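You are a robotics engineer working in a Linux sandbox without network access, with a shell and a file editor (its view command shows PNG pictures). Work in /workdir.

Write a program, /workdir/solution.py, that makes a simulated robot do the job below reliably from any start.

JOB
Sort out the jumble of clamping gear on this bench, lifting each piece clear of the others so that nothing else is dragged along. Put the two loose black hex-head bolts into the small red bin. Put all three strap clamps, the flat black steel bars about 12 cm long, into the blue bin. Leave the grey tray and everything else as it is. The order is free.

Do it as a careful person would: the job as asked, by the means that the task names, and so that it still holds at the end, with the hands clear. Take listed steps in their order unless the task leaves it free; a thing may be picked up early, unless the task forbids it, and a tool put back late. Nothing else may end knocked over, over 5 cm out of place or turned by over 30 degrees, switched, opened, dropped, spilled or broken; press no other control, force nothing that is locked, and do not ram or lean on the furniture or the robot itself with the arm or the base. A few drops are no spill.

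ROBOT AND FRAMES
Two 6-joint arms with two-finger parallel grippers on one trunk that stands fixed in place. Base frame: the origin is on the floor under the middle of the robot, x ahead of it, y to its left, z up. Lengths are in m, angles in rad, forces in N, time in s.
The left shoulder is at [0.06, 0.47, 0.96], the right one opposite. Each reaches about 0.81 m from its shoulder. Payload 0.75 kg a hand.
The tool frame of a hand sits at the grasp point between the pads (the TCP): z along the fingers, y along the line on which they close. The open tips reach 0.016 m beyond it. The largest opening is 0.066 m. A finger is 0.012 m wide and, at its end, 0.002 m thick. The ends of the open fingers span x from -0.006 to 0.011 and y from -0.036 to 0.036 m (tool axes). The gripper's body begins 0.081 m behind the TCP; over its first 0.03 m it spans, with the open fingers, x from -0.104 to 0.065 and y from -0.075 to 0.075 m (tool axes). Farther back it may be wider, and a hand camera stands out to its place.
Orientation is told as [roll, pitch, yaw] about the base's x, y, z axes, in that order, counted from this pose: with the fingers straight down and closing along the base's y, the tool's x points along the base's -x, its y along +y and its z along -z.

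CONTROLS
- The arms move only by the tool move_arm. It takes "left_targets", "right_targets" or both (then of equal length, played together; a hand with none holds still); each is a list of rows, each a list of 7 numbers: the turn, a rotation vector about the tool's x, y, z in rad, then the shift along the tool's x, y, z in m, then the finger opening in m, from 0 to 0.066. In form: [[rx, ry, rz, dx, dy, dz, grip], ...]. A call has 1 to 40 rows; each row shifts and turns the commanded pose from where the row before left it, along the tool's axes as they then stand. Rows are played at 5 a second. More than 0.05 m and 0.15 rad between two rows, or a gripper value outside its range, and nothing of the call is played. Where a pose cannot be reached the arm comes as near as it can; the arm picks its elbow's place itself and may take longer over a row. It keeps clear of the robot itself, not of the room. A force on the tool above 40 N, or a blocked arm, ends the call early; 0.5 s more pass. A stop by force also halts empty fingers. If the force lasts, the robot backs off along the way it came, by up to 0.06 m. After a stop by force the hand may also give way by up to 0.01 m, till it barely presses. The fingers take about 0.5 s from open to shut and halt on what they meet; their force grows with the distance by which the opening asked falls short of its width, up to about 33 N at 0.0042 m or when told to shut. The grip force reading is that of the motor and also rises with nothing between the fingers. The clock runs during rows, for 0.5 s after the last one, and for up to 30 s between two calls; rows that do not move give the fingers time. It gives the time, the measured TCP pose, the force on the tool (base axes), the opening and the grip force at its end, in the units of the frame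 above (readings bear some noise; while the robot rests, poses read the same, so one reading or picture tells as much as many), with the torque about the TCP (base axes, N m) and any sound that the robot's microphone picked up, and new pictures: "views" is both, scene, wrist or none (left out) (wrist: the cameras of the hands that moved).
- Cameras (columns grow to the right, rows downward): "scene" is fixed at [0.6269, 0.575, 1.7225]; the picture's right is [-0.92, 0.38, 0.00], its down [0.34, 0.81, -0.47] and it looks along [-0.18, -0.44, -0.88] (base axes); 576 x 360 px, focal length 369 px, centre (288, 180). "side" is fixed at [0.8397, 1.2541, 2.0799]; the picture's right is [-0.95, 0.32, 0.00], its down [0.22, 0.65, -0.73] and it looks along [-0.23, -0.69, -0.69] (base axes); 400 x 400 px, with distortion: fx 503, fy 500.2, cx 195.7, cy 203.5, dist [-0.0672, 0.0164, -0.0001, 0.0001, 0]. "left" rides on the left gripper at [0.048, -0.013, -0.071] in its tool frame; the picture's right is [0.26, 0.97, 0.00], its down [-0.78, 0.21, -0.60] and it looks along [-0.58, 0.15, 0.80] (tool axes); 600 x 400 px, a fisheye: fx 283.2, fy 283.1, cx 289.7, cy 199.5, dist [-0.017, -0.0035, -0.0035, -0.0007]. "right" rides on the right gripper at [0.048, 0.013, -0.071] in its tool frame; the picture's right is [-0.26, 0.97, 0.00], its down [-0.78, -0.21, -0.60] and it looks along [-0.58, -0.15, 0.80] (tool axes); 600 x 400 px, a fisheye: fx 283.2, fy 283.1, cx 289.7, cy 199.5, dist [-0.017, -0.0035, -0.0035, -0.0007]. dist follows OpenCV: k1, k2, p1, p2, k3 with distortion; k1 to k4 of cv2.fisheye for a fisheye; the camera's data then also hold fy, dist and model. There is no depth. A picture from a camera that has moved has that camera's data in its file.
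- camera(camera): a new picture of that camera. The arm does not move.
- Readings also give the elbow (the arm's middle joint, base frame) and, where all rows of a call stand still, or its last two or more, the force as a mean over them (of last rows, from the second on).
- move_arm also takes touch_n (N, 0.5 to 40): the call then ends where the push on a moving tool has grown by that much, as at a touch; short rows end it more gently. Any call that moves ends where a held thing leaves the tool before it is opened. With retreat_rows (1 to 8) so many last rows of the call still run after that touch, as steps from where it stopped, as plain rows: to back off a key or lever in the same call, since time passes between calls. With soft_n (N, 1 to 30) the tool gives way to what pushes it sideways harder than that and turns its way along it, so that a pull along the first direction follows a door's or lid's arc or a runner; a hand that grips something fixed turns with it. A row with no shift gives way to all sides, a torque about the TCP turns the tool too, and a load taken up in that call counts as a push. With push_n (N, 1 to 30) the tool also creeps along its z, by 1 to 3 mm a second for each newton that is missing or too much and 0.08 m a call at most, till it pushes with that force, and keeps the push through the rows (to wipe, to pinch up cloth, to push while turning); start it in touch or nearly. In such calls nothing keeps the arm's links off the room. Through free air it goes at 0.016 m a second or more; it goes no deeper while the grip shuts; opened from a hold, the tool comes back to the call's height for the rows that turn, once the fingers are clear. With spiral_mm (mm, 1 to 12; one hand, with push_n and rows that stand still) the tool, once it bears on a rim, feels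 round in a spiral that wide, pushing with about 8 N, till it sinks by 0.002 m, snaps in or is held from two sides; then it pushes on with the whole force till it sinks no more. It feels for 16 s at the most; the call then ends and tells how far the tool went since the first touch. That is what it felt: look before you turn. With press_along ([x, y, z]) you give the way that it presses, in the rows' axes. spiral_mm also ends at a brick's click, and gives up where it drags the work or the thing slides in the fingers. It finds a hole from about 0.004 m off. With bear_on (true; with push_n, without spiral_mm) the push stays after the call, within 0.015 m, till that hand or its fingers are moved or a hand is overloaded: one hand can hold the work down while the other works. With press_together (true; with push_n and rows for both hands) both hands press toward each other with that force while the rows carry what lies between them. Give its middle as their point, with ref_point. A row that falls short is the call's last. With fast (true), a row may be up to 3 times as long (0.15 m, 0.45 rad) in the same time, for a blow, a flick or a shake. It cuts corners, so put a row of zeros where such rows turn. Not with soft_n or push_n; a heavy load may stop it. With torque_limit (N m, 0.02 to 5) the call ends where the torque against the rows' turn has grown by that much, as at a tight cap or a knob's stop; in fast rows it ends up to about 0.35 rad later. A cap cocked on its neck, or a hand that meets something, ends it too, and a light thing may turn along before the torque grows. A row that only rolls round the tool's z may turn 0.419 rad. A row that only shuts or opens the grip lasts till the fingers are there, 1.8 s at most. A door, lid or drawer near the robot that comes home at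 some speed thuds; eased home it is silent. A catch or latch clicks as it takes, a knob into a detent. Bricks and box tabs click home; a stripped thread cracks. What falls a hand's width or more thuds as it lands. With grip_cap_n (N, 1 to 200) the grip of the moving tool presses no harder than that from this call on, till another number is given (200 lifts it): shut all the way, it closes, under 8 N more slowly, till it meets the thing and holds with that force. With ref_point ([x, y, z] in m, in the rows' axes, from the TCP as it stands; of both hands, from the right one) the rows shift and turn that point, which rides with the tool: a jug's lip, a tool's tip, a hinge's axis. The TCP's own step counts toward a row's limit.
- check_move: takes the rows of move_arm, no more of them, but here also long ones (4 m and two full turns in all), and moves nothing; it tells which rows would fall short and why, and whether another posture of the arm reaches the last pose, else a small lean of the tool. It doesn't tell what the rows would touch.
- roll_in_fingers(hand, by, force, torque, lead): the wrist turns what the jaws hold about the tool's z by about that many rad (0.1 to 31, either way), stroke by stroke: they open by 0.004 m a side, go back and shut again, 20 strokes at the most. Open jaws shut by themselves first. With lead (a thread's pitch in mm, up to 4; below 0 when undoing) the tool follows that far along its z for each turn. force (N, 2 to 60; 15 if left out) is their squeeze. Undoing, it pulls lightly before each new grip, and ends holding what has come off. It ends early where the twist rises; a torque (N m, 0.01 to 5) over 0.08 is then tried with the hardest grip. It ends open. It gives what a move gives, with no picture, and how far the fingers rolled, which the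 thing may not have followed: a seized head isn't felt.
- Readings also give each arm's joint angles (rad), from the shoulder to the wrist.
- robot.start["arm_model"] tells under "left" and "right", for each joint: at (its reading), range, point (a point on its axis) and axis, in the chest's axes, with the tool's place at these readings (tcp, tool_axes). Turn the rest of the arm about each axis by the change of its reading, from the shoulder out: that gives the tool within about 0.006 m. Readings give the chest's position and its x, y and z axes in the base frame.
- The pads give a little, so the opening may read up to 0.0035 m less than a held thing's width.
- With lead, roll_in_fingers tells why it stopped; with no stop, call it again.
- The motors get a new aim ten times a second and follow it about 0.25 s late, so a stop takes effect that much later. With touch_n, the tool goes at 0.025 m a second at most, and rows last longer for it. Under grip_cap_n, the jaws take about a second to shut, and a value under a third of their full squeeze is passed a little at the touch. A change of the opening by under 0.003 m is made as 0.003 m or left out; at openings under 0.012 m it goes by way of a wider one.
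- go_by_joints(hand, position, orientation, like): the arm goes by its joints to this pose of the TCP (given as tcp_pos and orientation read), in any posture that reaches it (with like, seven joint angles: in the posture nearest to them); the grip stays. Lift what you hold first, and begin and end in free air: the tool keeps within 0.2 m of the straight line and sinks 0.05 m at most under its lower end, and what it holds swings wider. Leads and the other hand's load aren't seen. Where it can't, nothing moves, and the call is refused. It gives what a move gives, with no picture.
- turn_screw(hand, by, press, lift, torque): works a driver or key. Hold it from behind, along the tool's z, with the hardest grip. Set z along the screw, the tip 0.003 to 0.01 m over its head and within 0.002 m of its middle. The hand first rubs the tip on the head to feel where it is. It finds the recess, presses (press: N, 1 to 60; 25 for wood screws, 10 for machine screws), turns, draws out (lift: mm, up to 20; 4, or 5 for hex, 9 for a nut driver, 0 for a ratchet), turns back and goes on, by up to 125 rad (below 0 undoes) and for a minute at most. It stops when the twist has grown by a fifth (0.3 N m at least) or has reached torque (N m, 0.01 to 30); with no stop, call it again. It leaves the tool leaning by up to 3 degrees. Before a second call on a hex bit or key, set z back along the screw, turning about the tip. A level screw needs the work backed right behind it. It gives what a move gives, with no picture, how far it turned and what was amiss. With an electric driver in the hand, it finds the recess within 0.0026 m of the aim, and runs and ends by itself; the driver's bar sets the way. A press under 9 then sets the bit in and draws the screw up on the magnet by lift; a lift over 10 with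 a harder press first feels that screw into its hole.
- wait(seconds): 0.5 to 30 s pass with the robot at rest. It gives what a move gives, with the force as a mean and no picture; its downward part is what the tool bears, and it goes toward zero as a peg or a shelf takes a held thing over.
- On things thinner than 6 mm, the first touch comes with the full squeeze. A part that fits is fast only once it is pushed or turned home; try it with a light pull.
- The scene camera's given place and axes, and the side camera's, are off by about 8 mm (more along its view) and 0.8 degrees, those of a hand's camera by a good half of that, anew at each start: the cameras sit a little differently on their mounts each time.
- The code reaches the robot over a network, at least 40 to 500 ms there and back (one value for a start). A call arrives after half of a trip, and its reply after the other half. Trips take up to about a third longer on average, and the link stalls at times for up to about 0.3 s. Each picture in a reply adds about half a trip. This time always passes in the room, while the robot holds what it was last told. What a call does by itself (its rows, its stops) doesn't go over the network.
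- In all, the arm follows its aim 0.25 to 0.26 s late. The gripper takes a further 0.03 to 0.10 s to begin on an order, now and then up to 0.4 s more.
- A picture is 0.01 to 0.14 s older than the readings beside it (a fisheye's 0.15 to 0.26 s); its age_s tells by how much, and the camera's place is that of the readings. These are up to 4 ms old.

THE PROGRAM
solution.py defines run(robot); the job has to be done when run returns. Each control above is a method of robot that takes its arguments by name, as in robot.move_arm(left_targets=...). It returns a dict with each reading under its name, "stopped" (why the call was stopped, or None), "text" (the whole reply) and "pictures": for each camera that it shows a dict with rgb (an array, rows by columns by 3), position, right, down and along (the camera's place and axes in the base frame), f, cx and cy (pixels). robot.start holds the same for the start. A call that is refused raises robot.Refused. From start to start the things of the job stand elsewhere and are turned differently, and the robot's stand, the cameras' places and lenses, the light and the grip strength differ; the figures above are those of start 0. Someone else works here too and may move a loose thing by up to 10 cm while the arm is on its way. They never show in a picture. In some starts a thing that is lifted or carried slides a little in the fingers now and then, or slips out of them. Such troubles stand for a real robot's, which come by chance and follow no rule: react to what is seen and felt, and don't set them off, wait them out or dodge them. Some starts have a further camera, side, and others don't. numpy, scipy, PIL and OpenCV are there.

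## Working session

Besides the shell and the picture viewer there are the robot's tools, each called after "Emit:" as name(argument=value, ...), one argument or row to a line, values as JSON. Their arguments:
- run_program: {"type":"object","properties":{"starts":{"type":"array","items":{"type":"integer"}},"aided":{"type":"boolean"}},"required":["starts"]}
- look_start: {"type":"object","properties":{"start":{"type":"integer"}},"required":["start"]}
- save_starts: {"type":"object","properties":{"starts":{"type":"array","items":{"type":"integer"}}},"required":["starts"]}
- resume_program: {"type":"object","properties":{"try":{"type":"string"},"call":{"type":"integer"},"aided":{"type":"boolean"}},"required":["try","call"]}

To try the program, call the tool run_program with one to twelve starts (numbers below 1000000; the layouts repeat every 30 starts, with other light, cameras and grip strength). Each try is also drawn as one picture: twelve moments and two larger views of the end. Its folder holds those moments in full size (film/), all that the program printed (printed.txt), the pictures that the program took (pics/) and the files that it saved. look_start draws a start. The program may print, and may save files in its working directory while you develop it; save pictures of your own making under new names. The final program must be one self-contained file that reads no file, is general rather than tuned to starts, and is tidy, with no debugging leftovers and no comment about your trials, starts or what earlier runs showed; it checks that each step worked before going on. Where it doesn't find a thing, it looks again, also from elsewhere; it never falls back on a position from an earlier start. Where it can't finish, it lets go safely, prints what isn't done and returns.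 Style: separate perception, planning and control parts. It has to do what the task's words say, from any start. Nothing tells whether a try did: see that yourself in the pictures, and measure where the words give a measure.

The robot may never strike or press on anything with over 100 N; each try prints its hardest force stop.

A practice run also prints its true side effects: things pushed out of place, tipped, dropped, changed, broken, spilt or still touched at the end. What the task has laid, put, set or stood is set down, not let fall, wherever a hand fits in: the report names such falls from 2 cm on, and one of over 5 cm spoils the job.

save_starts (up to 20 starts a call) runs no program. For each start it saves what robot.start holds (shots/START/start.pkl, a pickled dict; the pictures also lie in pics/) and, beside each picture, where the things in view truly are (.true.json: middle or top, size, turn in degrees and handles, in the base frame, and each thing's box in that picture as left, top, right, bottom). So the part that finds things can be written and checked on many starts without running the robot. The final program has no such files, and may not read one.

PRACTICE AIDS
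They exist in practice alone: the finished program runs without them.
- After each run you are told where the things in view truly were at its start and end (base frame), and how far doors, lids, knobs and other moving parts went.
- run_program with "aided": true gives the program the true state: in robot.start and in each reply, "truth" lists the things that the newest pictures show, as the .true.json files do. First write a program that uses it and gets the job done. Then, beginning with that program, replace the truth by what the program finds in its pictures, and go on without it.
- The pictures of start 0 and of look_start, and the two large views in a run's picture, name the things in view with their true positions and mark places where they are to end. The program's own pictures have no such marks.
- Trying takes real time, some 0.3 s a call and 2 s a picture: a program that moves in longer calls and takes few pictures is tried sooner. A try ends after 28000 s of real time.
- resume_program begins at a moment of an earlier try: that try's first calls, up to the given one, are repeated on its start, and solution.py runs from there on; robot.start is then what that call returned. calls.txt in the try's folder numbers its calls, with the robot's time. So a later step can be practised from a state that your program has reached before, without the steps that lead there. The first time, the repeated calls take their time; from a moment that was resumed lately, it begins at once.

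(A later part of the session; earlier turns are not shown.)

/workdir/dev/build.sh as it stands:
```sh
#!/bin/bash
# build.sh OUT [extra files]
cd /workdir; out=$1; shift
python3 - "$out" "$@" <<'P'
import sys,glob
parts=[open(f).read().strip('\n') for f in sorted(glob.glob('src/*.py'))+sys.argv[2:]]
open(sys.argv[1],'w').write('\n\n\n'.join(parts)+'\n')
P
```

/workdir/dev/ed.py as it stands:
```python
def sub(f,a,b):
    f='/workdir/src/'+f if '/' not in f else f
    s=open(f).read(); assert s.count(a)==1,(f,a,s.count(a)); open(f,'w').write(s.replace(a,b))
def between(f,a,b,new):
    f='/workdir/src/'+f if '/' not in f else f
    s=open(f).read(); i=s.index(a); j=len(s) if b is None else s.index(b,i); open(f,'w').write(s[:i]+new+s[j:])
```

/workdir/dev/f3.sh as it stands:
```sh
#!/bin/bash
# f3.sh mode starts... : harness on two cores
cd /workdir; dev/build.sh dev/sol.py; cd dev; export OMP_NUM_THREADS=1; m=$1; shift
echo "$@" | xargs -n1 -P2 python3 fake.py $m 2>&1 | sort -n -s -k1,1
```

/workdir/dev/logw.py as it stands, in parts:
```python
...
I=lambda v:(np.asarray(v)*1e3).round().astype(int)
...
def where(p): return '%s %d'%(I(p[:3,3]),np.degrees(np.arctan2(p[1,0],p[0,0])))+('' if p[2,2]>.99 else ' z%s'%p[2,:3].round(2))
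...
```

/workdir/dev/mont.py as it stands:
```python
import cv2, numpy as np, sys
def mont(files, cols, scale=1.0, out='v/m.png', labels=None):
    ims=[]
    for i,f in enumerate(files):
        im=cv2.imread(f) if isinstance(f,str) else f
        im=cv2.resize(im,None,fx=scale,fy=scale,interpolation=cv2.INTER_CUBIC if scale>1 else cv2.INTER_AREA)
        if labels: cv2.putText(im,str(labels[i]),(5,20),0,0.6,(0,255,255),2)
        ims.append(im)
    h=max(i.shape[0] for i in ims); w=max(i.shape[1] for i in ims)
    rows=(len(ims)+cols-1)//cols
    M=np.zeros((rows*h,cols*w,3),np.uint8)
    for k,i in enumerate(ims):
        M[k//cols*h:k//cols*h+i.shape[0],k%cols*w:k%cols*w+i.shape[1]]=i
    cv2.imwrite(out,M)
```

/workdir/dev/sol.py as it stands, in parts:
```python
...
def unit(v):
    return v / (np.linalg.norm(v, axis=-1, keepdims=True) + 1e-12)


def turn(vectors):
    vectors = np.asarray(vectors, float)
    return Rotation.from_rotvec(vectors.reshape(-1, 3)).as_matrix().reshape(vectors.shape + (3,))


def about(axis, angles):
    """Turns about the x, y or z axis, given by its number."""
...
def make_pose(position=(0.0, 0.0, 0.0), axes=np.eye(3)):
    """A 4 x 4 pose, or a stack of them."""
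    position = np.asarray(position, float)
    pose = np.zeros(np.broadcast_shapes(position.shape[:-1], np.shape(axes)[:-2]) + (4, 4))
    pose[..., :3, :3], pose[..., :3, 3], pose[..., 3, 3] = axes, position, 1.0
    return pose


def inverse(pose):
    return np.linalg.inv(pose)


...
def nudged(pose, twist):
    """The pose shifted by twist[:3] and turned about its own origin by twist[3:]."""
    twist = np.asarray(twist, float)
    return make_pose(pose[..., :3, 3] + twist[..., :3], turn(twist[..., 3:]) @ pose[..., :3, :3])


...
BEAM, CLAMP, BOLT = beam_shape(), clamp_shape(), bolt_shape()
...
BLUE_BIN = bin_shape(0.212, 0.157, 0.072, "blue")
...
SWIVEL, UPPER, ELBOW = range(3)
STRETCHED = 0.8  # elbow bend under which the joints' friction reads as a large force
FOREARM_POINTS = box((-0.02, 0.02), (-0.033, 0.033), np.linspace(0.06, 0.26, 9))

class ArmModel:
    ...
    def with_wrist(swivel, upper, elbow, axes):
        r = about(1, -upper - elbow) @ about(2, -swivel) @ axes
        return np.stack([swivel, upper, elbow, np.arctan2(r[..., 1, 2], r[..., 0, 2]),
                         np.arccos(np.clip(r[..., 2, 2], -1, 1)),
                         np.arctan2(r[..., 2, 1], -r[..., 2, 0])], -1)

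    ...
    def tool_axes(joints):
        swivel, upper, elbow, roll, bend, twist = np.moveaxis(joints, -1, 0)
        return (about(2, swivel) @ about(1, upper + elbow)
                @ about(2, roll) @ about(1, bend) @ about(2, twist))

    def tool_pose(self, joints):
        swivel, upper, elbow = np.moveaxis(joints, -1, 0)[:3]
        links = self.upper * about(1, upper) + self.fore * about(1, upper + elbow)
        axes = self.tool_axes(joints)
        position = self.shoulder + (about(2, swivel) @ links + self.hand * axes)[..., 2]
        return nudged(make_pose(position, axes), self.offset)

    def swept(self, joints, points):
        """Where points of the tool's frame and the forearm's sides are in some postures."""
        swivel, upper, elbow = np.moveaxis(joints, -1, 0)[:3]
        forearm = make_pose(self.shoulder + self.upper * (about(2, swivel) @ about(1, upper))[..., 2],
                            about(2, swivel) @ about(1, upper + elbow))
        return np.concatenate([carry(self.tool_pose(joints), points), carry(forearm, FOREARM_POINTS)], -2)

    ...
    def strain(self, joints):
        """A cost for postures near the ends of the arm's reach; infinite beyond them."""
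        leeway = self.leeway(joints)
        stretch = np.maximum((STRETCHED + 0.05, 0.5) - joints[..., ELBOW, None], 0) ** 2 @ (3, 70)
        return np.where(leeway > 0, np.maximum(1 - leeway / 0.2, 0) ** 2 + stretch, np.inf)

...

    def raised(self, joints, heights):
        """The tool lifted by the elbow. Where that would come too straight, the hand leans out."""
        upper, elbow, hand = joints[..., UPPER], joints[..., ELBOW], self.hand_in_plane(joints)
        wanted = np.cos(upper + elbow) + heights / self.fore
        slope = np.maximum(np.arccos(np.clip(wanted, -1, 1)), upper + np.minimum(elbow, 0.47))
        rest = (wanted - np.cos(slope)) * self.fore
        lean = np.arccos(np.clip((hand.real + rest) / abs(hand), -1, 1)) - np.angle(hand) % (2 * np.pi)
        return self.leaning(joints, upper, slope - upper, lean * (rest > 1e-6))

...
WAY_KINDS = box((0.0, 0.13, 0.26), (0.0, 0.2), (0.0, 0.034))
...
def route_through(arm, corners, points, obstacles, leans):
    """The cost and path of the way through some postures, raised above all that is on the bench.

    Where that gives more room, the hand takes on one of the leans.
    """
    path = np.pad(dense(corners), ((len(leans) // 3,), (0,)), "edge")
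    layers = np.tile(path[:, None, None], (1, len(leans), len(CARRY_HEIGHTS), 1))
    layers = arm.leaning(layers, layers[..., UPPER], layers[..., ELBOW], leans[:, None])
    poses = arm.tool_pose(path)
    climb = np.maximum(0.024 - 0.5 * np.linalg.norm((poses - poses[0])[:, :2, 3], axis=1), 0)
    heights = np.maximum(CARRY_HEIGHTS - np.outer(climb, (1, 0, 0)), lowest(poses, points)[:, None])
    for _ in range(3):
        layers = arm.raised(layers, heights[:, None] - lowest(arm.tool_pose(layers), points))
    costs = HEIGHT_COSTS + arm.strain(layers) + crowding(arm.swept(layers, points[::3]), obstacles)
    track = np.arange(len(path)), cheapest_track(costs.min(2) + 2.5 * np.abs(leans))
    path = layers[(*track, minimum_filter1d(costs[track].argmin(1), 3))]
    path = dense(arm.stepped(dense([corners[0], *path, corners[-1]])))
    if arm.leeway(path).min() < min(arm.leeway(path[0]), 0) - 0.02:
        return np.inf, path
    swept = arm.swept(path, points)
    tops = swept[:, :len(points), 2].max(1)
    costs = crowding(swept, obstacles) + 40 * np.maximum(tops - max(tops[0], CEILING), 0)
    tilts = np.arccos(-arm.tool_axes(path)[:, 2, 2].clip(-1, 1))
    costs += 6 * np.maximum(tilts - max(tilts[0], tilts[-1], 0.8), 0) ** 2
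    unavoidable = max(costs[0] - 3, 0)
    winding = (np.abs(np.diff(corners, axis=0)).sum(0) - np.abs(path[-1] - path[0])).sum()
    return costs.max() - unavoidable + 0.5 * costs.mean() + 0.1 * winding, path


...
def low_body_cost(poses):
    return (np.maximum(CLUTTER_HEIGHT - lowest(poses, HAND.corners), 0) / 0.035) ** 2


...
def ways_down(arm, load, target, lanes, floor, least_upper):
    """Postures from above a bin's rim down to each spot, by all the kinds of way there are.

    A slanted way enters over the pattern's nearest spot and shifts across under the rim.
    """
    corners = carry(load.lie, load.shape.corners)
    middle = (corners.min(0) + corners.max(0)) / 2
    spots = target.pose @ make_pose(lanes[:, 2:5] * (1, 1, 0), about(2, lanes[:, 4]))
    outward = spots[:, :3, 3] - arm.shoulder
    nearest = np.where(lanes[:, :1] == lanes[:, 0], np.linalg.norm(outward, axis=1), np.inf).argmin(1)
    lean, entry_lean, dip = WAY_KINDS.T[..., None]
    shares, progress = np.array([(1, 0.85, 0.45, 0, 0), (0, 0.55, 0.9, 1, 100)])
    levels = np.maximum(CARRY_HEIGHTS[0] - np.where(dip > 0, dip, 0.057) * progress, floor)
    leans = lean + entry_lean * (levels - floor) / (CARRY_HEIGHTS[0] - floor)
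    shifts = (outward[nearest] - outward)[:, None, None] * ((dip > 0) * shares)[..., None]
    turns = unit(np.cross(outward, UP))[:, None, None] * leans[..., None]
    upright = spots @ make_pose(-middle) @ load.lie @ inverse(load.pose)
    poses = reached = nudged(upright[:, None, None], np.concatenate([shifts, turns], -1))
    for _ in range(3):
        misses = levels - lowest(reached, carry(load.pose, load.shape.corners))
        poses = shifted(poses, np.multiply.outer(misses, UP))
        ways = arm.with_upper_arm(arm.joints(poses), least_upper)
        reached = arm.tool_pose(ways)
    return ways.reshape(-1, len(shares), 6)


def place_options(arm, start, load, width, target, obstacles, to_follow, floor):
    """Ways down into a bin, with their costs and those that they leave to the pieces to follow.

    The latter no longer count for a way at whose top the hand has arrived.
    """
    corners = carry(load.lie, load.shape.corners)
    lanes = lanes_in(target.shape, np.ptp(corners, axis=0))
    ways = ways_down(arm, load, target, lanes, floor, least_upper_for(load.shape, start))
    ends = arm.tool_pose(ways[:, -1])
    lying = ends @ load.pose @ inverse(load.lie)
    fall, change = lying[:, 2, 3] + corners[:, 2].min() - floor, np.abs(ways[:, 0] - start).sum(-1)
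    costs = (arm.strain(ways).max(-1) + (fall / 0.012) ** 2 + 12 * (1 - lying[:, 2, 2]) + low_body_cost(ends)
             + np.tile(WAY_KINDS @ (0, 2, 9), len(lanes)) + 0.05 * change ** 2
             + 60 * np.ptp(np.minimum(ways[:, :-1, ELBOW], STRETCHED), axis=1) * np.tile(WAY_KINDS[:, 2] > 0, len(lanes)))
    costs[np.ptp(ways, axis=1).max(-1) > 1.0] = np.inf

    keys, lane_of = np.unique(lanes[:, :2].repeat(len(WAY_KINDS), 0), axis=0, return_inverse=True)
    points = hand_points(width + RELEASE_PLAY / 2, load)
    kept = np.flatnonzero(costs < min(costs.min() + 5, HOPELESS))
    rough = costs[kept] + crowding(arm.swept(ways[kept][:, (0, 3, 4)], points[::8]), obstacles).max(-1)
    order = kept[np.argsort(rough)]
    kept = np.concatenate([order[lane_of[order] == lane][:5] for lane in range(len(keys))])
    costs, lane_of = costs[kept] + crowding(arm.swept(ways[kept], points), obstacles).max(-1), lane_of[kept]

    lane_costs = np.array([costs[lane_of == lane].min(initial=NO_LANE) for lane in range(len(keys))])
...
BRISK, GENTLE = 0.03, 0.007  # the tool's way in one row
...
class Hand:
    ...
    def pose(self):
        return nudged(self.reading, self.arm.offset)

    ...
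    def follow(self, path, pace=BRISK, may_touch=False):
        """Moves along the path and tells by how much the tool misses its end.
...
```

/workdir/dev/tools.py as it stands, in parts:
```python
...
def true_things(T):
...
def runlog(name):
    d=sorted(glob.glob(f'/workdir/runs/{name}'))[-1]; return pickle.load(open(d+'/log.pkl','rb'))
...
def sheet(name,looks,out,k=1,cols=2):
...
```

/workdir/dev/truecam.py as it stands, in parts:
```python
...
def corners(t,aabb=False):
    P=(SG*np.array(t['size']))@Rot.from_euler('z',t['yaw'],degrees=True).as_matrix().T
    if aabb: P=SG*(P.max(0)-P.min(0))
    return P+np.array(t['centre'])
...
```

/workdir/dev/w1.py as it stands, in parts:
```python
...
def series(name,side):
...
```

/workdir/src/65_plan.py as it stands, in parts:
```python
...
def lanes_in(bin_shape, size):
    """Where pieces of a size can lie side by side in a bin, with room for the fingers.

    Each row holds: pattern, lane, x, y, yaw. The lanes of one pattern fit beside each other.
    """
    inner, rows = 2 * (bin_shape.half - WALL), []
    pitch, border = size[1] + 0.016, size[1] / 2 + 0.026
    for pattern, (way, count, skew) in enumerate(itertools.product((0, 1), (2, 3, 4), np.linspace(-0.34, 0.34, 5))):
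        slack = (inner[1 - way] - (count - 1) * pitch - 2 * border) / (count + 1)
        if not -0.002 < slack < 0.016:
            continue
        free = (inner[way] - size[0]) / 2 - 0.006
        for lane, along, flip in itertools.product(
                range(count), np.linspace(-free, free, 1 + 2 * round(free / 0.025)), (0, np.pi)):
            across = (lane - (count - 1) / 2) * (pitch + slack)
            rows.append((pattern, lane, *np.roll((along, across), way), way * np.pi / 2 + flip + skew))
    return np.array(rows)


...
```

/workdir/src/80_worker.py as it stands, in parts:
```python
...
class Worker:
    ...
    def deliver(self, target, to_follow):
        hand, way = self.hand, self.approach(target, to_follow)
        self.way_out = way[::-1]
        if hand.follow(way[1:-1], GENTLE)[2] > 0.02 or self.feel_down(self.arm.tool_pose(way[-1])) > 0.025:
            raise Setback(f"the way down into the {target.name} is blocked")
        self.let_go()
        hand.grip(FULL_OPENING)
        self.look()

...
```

```bash
cd /workdir/dev && export OMP_NUM_THREADS=1 && cat > w4.py <<'E'
from w1 import *
import re
for name in sys.argv[1:]:
  for side in ('left','right'):
    m,S=series(name,side)
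    for p,e in zip(S,S[1:]):
        if e['stop'] and 'force' in e['stop']:
            k=re.search(r'row (\d+)',e['stop']); k=int(k.group(1)) if k else len(e['aims']); a=np.vstack([p['aim'],e['aims']])[max(k-6,0):k+1]
            print(name[-7:],side[0],e['i'],'L' if .018<e['w']<.022 else '-','row',k,'from',I(p['q'][1:3]),'a2',*I(a[:,1]),'a3',*I(a[:,2]),'->',I(e['q'][1:3]),'Fr %.0f'%(about(2,-e['q'][0])@e['W'][:3])[0])
E
python3 w4.py 015_start18 016_start8 016_start2 017_start8 017_start48
```

```text
start18 l 76 L row 4 from [1158  461] a2 1132 1136 1139 1139 1139 a3 465 461 457 457 457 -> [1161  453] Fr -3
_start8 l 15 L row 11 from [1236  427] a2 1200 1200 1201 1201 1201 1201 1201 a3 416 385 352 329 329 330 329 -> [1239  381] Fr 3
_start8 l 47 L row 2 from [1216  361] a2 1182 1189 1188 a3 328 338 337 -> [1211  385] Fr 9
_start8 l 49 L row 10 from [1211  385] a2 1193 1193 1193 1179 1220 1261 1261 a3 458 481 505 409 414 419 419 -> [1240  417] Fr 25
_start8 l 62 - row 8 from [1241  388] a2 1222 1193 1193 1179 1166 1153 1185 a3 396 396 397 392 387 387 420 -> [1155  395] Fr -3
_start8 l 99 - row 27 from [1201  369] a2 1185 1185 1185 1185 1148 1114 1080 a3 347 347 352 363 352 352 352 -> [1168  357] Fr 3
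_start2 l 43 L row 8 from [1047  592] a2 1025 1012 1012 1012 1011 1011 1011 a3 573 557 548 550 567 557 554 -> [1048  548] Fr -8
_start8 l 49 L row 3 from [1361  376] a2 1356 1326 1362 1362 a3 371 357 357 357 -> [1365  384] Fr 3
_start8 l 53 L row 3 from [1356  442] a2 1378 1324 1354 1385 a3 363 353 358 364 -> [1358  439] Fr 3
_start8 l 84 - row 13 from [1178  375] a2 1129 1129 1096 1126 1088 1084 1078 a3 419 440 440 468 468 468 468 -> [1107  467] Fr -2
_start8 l 126 L row 9 from [1147  601] a2 1125 1124 1124 1124 1124 1124 1124 a3 475 448 447 447 447 446 446 -> [1157  486] Fr -25
_start8 l 127 L row 5 from [1157  486] a2 1157 1130 1102 1098 1098 1098 a3 486 473 461 455 455 455 -> [1162  480] Fr -23
_start8 l 130 L row 12 from [1170  450] a2 1118 1118 1118 1119 1120 1121 1121 a3 403 396 396 396 396 397 397 -> [1178  392] Fr -30
start48 l 20 L row 2 from [1309  490] a2 1296 1307 1307 a3 487 468 468 -> [1321  472] Fr 23
start48 l 21 L row 4 from [1321  472] a2 1321 1291 1261 1292 1292 a3 472 468 463 487 487 -> [1316  476] Fr -7
start48 l 22 L row 3 from [1316  476] a2 1316 1289 1262 1261 a3 476 467 458 458 -> [1295  520] Fr -17
start48 l 31 - row 3 from [1259  306] a2 1237 1237 1210 1210 a3 291 317 317 320 -> [1235  333] Fr 11
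start48 l 51 - row 4 from [1200  368] a2 1163 1153 1119 1085 1051 a3 367 367 372 372 372 -> [1165  363] Fr -35
start48 l 52 - row 3 from [1165  363] a2 1165 1110 1055 1070 a3 363 362 361 390 -> [1122  389] Fr 8
start48 l 96 - row 4 from [1178  430] a2 1137 1115 1115 1080 1046 a3 428 422 436 426 426 -> [1140  430] Fr -31
```

```bash
cd /workdir && export OMP_NUM_THREADS=1 && rm -rf dev/src_016 dev/src_016b && cp -r src dev/src_017 && PYTHONPATH=dev python3 - <<'E'
from ed import *
f='src/60_arm.py'
sub(f,'''FOREARM_POINTS =''','''EASY_ELBOW = 0.55  # a load is carried with that much bend, where the hand can make up for it
FOREARM_POINTS =''')
sub(f,'np.minimum(elbow, 0.47)','np.minimum(elbow, EASY_ELBOW)')
sub(f,'''    def raised(self''','''    def with_elbow(self, joints, least):
        """The same tool position with the elbow's bend kept above least; the hand swings aside."""
        swivel, upper, elbow = np.moveaxis(joints, -1, 0)[:3]
        bent, axes = np.maximum(elbow, least), self.tool_axes(joints)
        tool = self.wrist_place(swivel, upper, elbow) + self.hand * axes[..., 2]
        x, y, z = np.moveaxis(tool, -1, 0)
        reach, _, height = np.moveaxis(self.wrist_place(0.0, upper, bent), -1, 0)
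        cosine = ((reach ** 2 + x ** 2 + y ** 2 + (z - height) ** 2 - self.hand ** 2)
                  / (2 * reach * np.hypot(x, y)))
        bearing = np.arctan2(y, x)
        swivel = bearing + np.copysign(np.arccos(cosine.clip(-1, 1)), swivel - bearing)
        swing = np.cross(axes[..., 2], unit(tool - self.wrist_place(swivel, upper, bent)))
        swing = unit(swing) * np.arcsin(np.linalg.norm(swing, axis=-1, keepdims=True).clip(0, 1))
        return self.with_wrist(swivel, upper, bent, turn(swing) @ axes)

    def raised(self''')
between(f,'    def tool_pose(self','    def swept(','''    def wrist_place(self, swivel, upper, elbow):
        """Where the wrist is, seen from the shoulder."""
        links = self.upper * about(1, upper) + self.fore * about(1, upper + elbow)
        return (about(2, swivel) @ links)[..., 2]

    def tool_pose(self, joints):
        axes = self.tool_axes(joints)
        wrist = self.shoulder + self.wrist_place(*np.moveaxis(joints, -1, 0)[:3])
        return nudged(make_pose(wrist + self.hand * axes[..., 2], axes), self.offset)

''')
f='src/65_plan.py'
sub(f,'''    for _ in range(3):
        misses = levels''','''    for _ in range(5):
        misses = levels''')
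sub(f,'''        reached = arm.tool_pose(ways)
''','''        ways = arm.with_elbow(ways, np.minimum(ways[..., -1:, ELBOW], EASY_ELBOW))
        reached = arm.tool_pose(ways)
''')
between(f,'    ends = arm.tool_pose(ways[:, -1])','    keys, lane_of','''    poses, kinds = arm.tool_pose(ways), np.tile(WAY_KINDS, (len(lanes), 1))
    lying = poses[:, -1] @ load.pose @ inverse(load.lie)
    fall = lying[:, 2, 3] + corners[:, 2].min() - floor
    change, swing = np.abs(ways[:, 0] - start).sum(-1), np.ptp(ways, axis=1).max(-1)
    stretching = np.ptp(np.minimum(ways[:, :-1, ELBOW], STRETCHED), axis=1) * (kinds[:, 2] > 0)
    costs = ((arm.strain(ways) + low_body_cost(poses)).max(-1) + (fall / 0.012) ** 2
             + 12 * (1 - lying[:, 2, 2]) + kinds @ (0, 2, 9) + 0.05 * change ** 2 + 60 * stretching
             + np.where(swing < 1.0, swing ** 2, np.inf))

''')
E
dev/build.sh dev/sol.py; cd dev; for k in 4 6 7; do python3 rp.py 017_start8 $k 2 | head -4; done; time python3 t15.py 8 8 j
```

```text
[-0.72  1.23  0.45 -0.3   1.03  0.93] [-10   0  23] [ 594 -183  776] [707 232 776]
2.8+7.6 [714 256 799] [-1.   0.2] [-0.58  1.23  0.55  1.12  1.14 -1.  ] [0.0, 0.0, 0.8, 0.0, 0.0, 0.0, 0.0, 0.0] route 0.8
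2.8+7.6 [714 257 799] [-1.   0.2] [-0.57  1.23  0.55  1.12  1.14 -0.98] [0.0, 0.0, 0.9, 0.0, 0.0, 0.0, 0.0, 0.0] route 0.8
2.8+7.6 [714 257 799] [-1.   0.2] [-0.57  1.23  0.55  1.12  1.14 -0.99] [0.0, 0.0, 0.8, 0.0, 0.0, 0.0, 0.0, 0.0] route 0.8
[-0.31  1.27  0.33 -0.13  0.95  0.17] [-10   1  25] [ 594 -183  776] [707 232 776]
2.6+6.8 [709 233 800] [-1.   0.2] [-0.63  1.27  0.49  1.17  1.18 -1.04] [0.0, 0.0, 0.5, 0.0, 0.0, 0.0, 0.0, 0.0] route 1.7
2.8+6.7 [715 270 804] [-1.   0.2] [-0.57  1.27  0.46  1.09  1.22 -0.9 ] [0.0, 0.0, 0.5, 0.0, 0.0, 0.0, 0.0, 0.0] route 1.7
2.7+6.8 [709 233 800] [-1.   0.2] [-0.6   1.27  0.49  1.09  1.39 -0.79] [0.0, 0.0, 0.5, 0.0, 0.0, 0.0, 0.0, 0.0] route 1.7
[-0.37  1.29  0.24 -0.1   0.99  0.11] [-10   2  27] [ 594 -183  776] [707 232 776]
3.3+6.6 [708 232 803] [-0.9  0.5] [-0.11  1.29  0.41 -1.07  1.22  0.78] [0.0, 0.0, 0.5, 0.0, 0.0, 0.0, 0.0, 0.0] route 2.4
3.3+6.6 [708 232 803] [-0.9  0.5] [-0.11  1.29  0.41 -1.07  1.22  0.78] [0.0, 0.0, 0.5, 0.0, 0.0, 0.0, 0.0, 0.0] route 2.4
3.3+6.6 [708 232 803] [-0.9  0.5] [-0.11  1.29  0.41 -1.07  1.22  0.78] [0.0, 0.0, 0.5, 0.0, 0.0, 0.0, 0.0, 0.0] route 2.4
[710 229 776] [-0.99  0.16] [ -5  -4  -4 -14 -93  -8]
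5.0 [-0.6   0.24] [-0.7  1.2  0.4 -0.5  1.1  1.1] min 2.7 best 3.2+6.9 [-0.1  1.2  0.5 -1.1  0.9  1. ] [730 231] route 0.9 0.4s
5.1 [-0.68  0.24] [-0.7  1.3  0.4 -0.6  1.   1.1] min 4.0 best 4.3+6.8 [-0.6  1.3  0.5  1.2  1.3 -0.8] [714 266] route 0.7 0.4s
5.8 [ 0.6  -0.24] [-0.7  1.2  0.4 -0.5  1.1 -2. ] min 2.4 best 4.5+6.2 [-0.6  1.2  0.5  1.1  1.3  2.3] [689 232] route 2.3 0.4s
6.1 [ 0.68 -0.24] [-0.7  1.3  0.4 -0.6  1.  -2. ] min 3.5 best 3.5+10.2 [-0.   1.3  0.5 -1.2  1.3 -2.3] [704 231] route 0.4 0.3s
real	0m2.778s
user	0m2.511s
sys	0m0.205s
```

```bash
cd /workdir; (nohup dev/f3.sh j 8 18 38 48 23 25 29 0 19 17 4 2 > /tmp/j_all 2>&1 &) ; n=$(grep -n 'TAKE' runs/017_start48/out.txt | sed -n 2p | cut -d: -f1); tail -n +$n runs/017_start48/out.txt | grep -v '^    [lr] c' | cut -c1-130 | head -44
```

```text
TAKE s2 [474 -19 796] 89 cost 0.7 [44 21  0] lean [ 0.42 -0.12]
  look 8 c33 [473 -11 870] [ -2   6  -2  15 -27   3] tray:0.84 s0:0.71 s2:0.70 1.9s
  look 9 c35 [473 -13 851] [ -2   6  -2  15 -28   3] tray:0.86 s2:0.69 2.0s
LOSE s2
DELIVER blue bin
  look 10 c39 [474 -19 854] [ -2   6  -3  16 -26   3] tray:0.82 2.0s
      carry 7.3 to [672 185 805] 138
  look 11 c41 [654  47 935] [ -4   3   0  29 -11  11] tray:0.83 2.0s
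      carry 6.7 to [672 185 805] 138
  look 12 c43 [672 192 903] [ -1   6   0  21 -14   9] tray:0.71 blue:0.87 s1:0.59 2.3s
      carry 4.0 to [672 185 805] 138
PLACE s2 [679 181 796] 138
      cand 1 
LOSE s2
  look 13 c50 [665 191 894] [ -2   7  -1  20 -16  11] tray:0.66 blue:0.86 2.7s
FACE [703 235 776]
  look 14 c55 [598 229 900] [  0   5   2  15 -29  -3] blue:0.81 s1:0.78 1.7s
FACE [703 235 776]
  look 15 c57 [639 324 891] [ -2   8   0  25 -16   8] blue:0.75 s1:0.71 2.0s
      cand 3 
FACE [703 235 776]
  look 16 c59 [566 182 941] [  0   5   2  16 -26   0] blue:0.82 1.9s
      cand 4 
      cand 4 
      cand 4 
      cand 4 0.63 [680 180 830] 137 z[-0.56 -0.    0.83]; 0.61 [680 181 831] 137 z[-0.54 -0.02  0.84]; 0.32 [684 182 826] 131 z[-0
PLACE s2 [680 180 830] 137 z[-0.56 -0.    0.83]
TAKE s0 [521  57 796] 0 cost 3.7 [32  7 17] lean [0.52 0.  ]
  look 17 c61 [513  53 878] [ -2   4   1  10 -28  -3] tray:0.85 s0:0.86 b4:0.79 1.9s
  look 18 c63 [512  55 842] [ -2   4   1   9 -32  -6] tray:0.87 s0:0.75 b4:0.85 1.6s
LOSE s0
PLACE s0 [527  36 796] 0
TAKE s0 [527  36 796] 0 cost 2.4 [41 16  0] lean [-0.7  0. ]
  look 19 c75 [523  33 883] [ -3   4   1  -1 -37 -13] tapp:0.60 tray:0.86 blue:0.75 s0:0.71 2.0s
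  look 20 c77 [522  36 851] [ -3   4   1   0 -36 -15] tray:0.86 s0:0.71 1.8s
LOSE s0
DELIVER blue bin
  look 21 c81 [515  36 863] [ -2   4   1   1 -39 -15]  1.8s
      carry 6.2 to [696 218 802] -41
  look 22 c83 [671  84 929] [ -4   5   3   4 -28  -2]  2.6s
      carry 6.9 to [696 218 802] -41
  look 23 c85 [697 223 904] [ -2   6  -1  17 -26  15] blue:0.85 2.0s
      carry 6.9 to [695 219 799] -41
PLACE s0 [699 216 796] -41
```

```bash
cd /workdir/dev && export OMP_NUM_THREADS=1 && grep -A9 'look 12 ' ../runs/017_start48/out.txt | cut -c1-120; cat > t20.py <<'E'
from tools import *
name=sys.argv[1]; L,C=runlog(name)
for i in range(int(sys.argv[2]),int(sys.argv[3])):
    r=C[i][2]
    if not r.get('truth'): continue
    T=true_things(r['truth']); B=[t for t in T if t.shape is BLUE_BIN]
    if B: print(i,C[i][0],I(B[0].pose[:2,3]),[I((inverse(B[0].pose)@t.pose)[:3,3]) for t in T if t.shape is CLAMP], r.get('left_tcp_pos'))
for e in L:
    if int(sys.argv[2])<=e['call']<int(sys.argv[3]) and e['load']: p=inverse(dict(e['things'])['blue bin'])@e['pose']@e['load'][1]; print('est',I(p[:3,3]),p[:3,0].round(2),dict(e['things'])['blue bin'][:2,0],B[0].pose[:2,0])
E
python3 t20.py 017_start48 42 51; python3 -c "
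from tools import *
sheet('017_start48',[12,13],'a.png')"
```

```text
  look 12 c43 [672 192 903] [ -1   6   0  21 -14   9] tray:0.71 blue:0.87 s1:0.59 2.3s
      carry 4.0 to [672 185 805] 138
    l c44 t139 q [-390 1185  551] e [  1 -12   4  -3  -4  -5] mm [1 0 7] F 4 w 0.0198
    l c45 t141 q [-389 1195  580] e [  2 -29  11 -13 -15  -1] mm [ 4 -2 18] F 25 w 0.0198
    l c46 t142 q [-388 1191  590] e [  0  -4  10  -3 -11   1] mm [0 0 0] F 29 w 0.0198
PLACE s2 [679 181 796] 138
    l c48 t146 q [-391 1200  378] e [ 0 10 11  1  2 -6] mm [ -3   1 -11] F 11 w 0.0307
      cand 1 
LOSE s2
  look 13 c50 [665 191 894] [ -2   7  -1  20 -16  11] tray:0.66 blue:0.86 2.7s
42 move [704 229] [array([257, -14,  21]), array([ 55,  16, 115]), array([-23,  13,  21])] [0.6733, 0.1855, 0.9031]
43 camera [704 229] [array([257, -14,  21]), array([ 55,  16, 115]), array([-23,  13,  21])] None
44 move [704 229] [array([257, -14,  21]), array([60, 17, 64]), array([-23,  13,  21])] [0.6704, 0.1824, 0.8532]
45 move [705 228] [array([257, -20,  21]), array([60, 17, 52]), array([-23,  13,  21])] [0.6728, 0.1809, 0.841]
46 move [705 228] [array([257, -20,  21]), array([60, 17, 52]), array([-23,  14,  21])] [0.6728, 0.1809, 0.841]
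47 move [705 228] [array([257, -20,  21]), array([60, 17, 52]), array([-23,  14,  21])] [0.6728, 0.1808, 0.841]
48 move [705 228] [array([257, -20,  21]), array([60, 17, 52]), array([-23,  14,  21])] [0.6665, 0.1838, 0.8907]
49 move [705 228] [array([257, -20,  21]), array([60, 17, 52]), array([-23,  14,  21])] [0.6667, 0.1836, 0.8941]
50 camera [705 228] [array([257, -20,  21]), array([60, 17, 52]), array([-23,  14,  21])] None
est [-56 -13 112] [-0.    0.99 -0.12] [0.665 0.747] [-0.656 -0.755]
```

View /workdir/v/a.png

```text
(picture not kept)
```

```bash
cd /workdir && export OMP_NUM_THREADS=1 && cat /tmp/j_all; PYTHONPATH=dev python3 - <<'E'
from ed import *
f='src/65_plan.py'
between(f,'        free = (inner[way]','            across = ','''        free = (inner[way] - size[0]) / 2 - 0.011
        alongs = np.linspace(0, free, 1 + round(free / 0.025))
        for lane, along, flip in itertools.product(range(count), {*alongs, *-alongs}, (0, np.pi)):
''')
sub('src/80_worker.py','hand.follow(way[1:-1], GENTLE)','hand.follow(way[:-1], GENTLE)')
E
grep -n "margin" src/10_geometry.py
```

```text
120:    A hand has to stay out of the shape's bulk, and likes to keep its margin from it.
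143:        self.bulk, self.margin = self, 0.008
```

```bash
cd /workdir; cat /tmp/j_all; ps aux | grep -E 'python|f3' | head; wc -l src/*.py
```

```text
agent     8711  0.0  0.1   5260  4152 ?        S    19:46   0:00 /bin/bash dev/f3.sh j 8 18 38 48 23 25 29 0 19 17 4 2
agent     8730  0.0  0.0   3528  2396 ?        S    19:46   0:00 xargs -n1 -P2 python3 fake.py j
agent     8810  0.0  0.0   4320  2644 ?        S    19:54   0:00 grep -E python|f3
     9 src/00_head.py
   153 src/10_geometry.py
   141 src/20_models.py
   222 src/30_view.py
   161 src/35_search.py
   110 src/40_estimate.py
   250 src/50_scene.py
   146 src/60_arm.py
   403 src/65_plan.py
   131 src/70_control.py
   153 src/80_worker.py
   183 src/90_job.py
  2062 total
```

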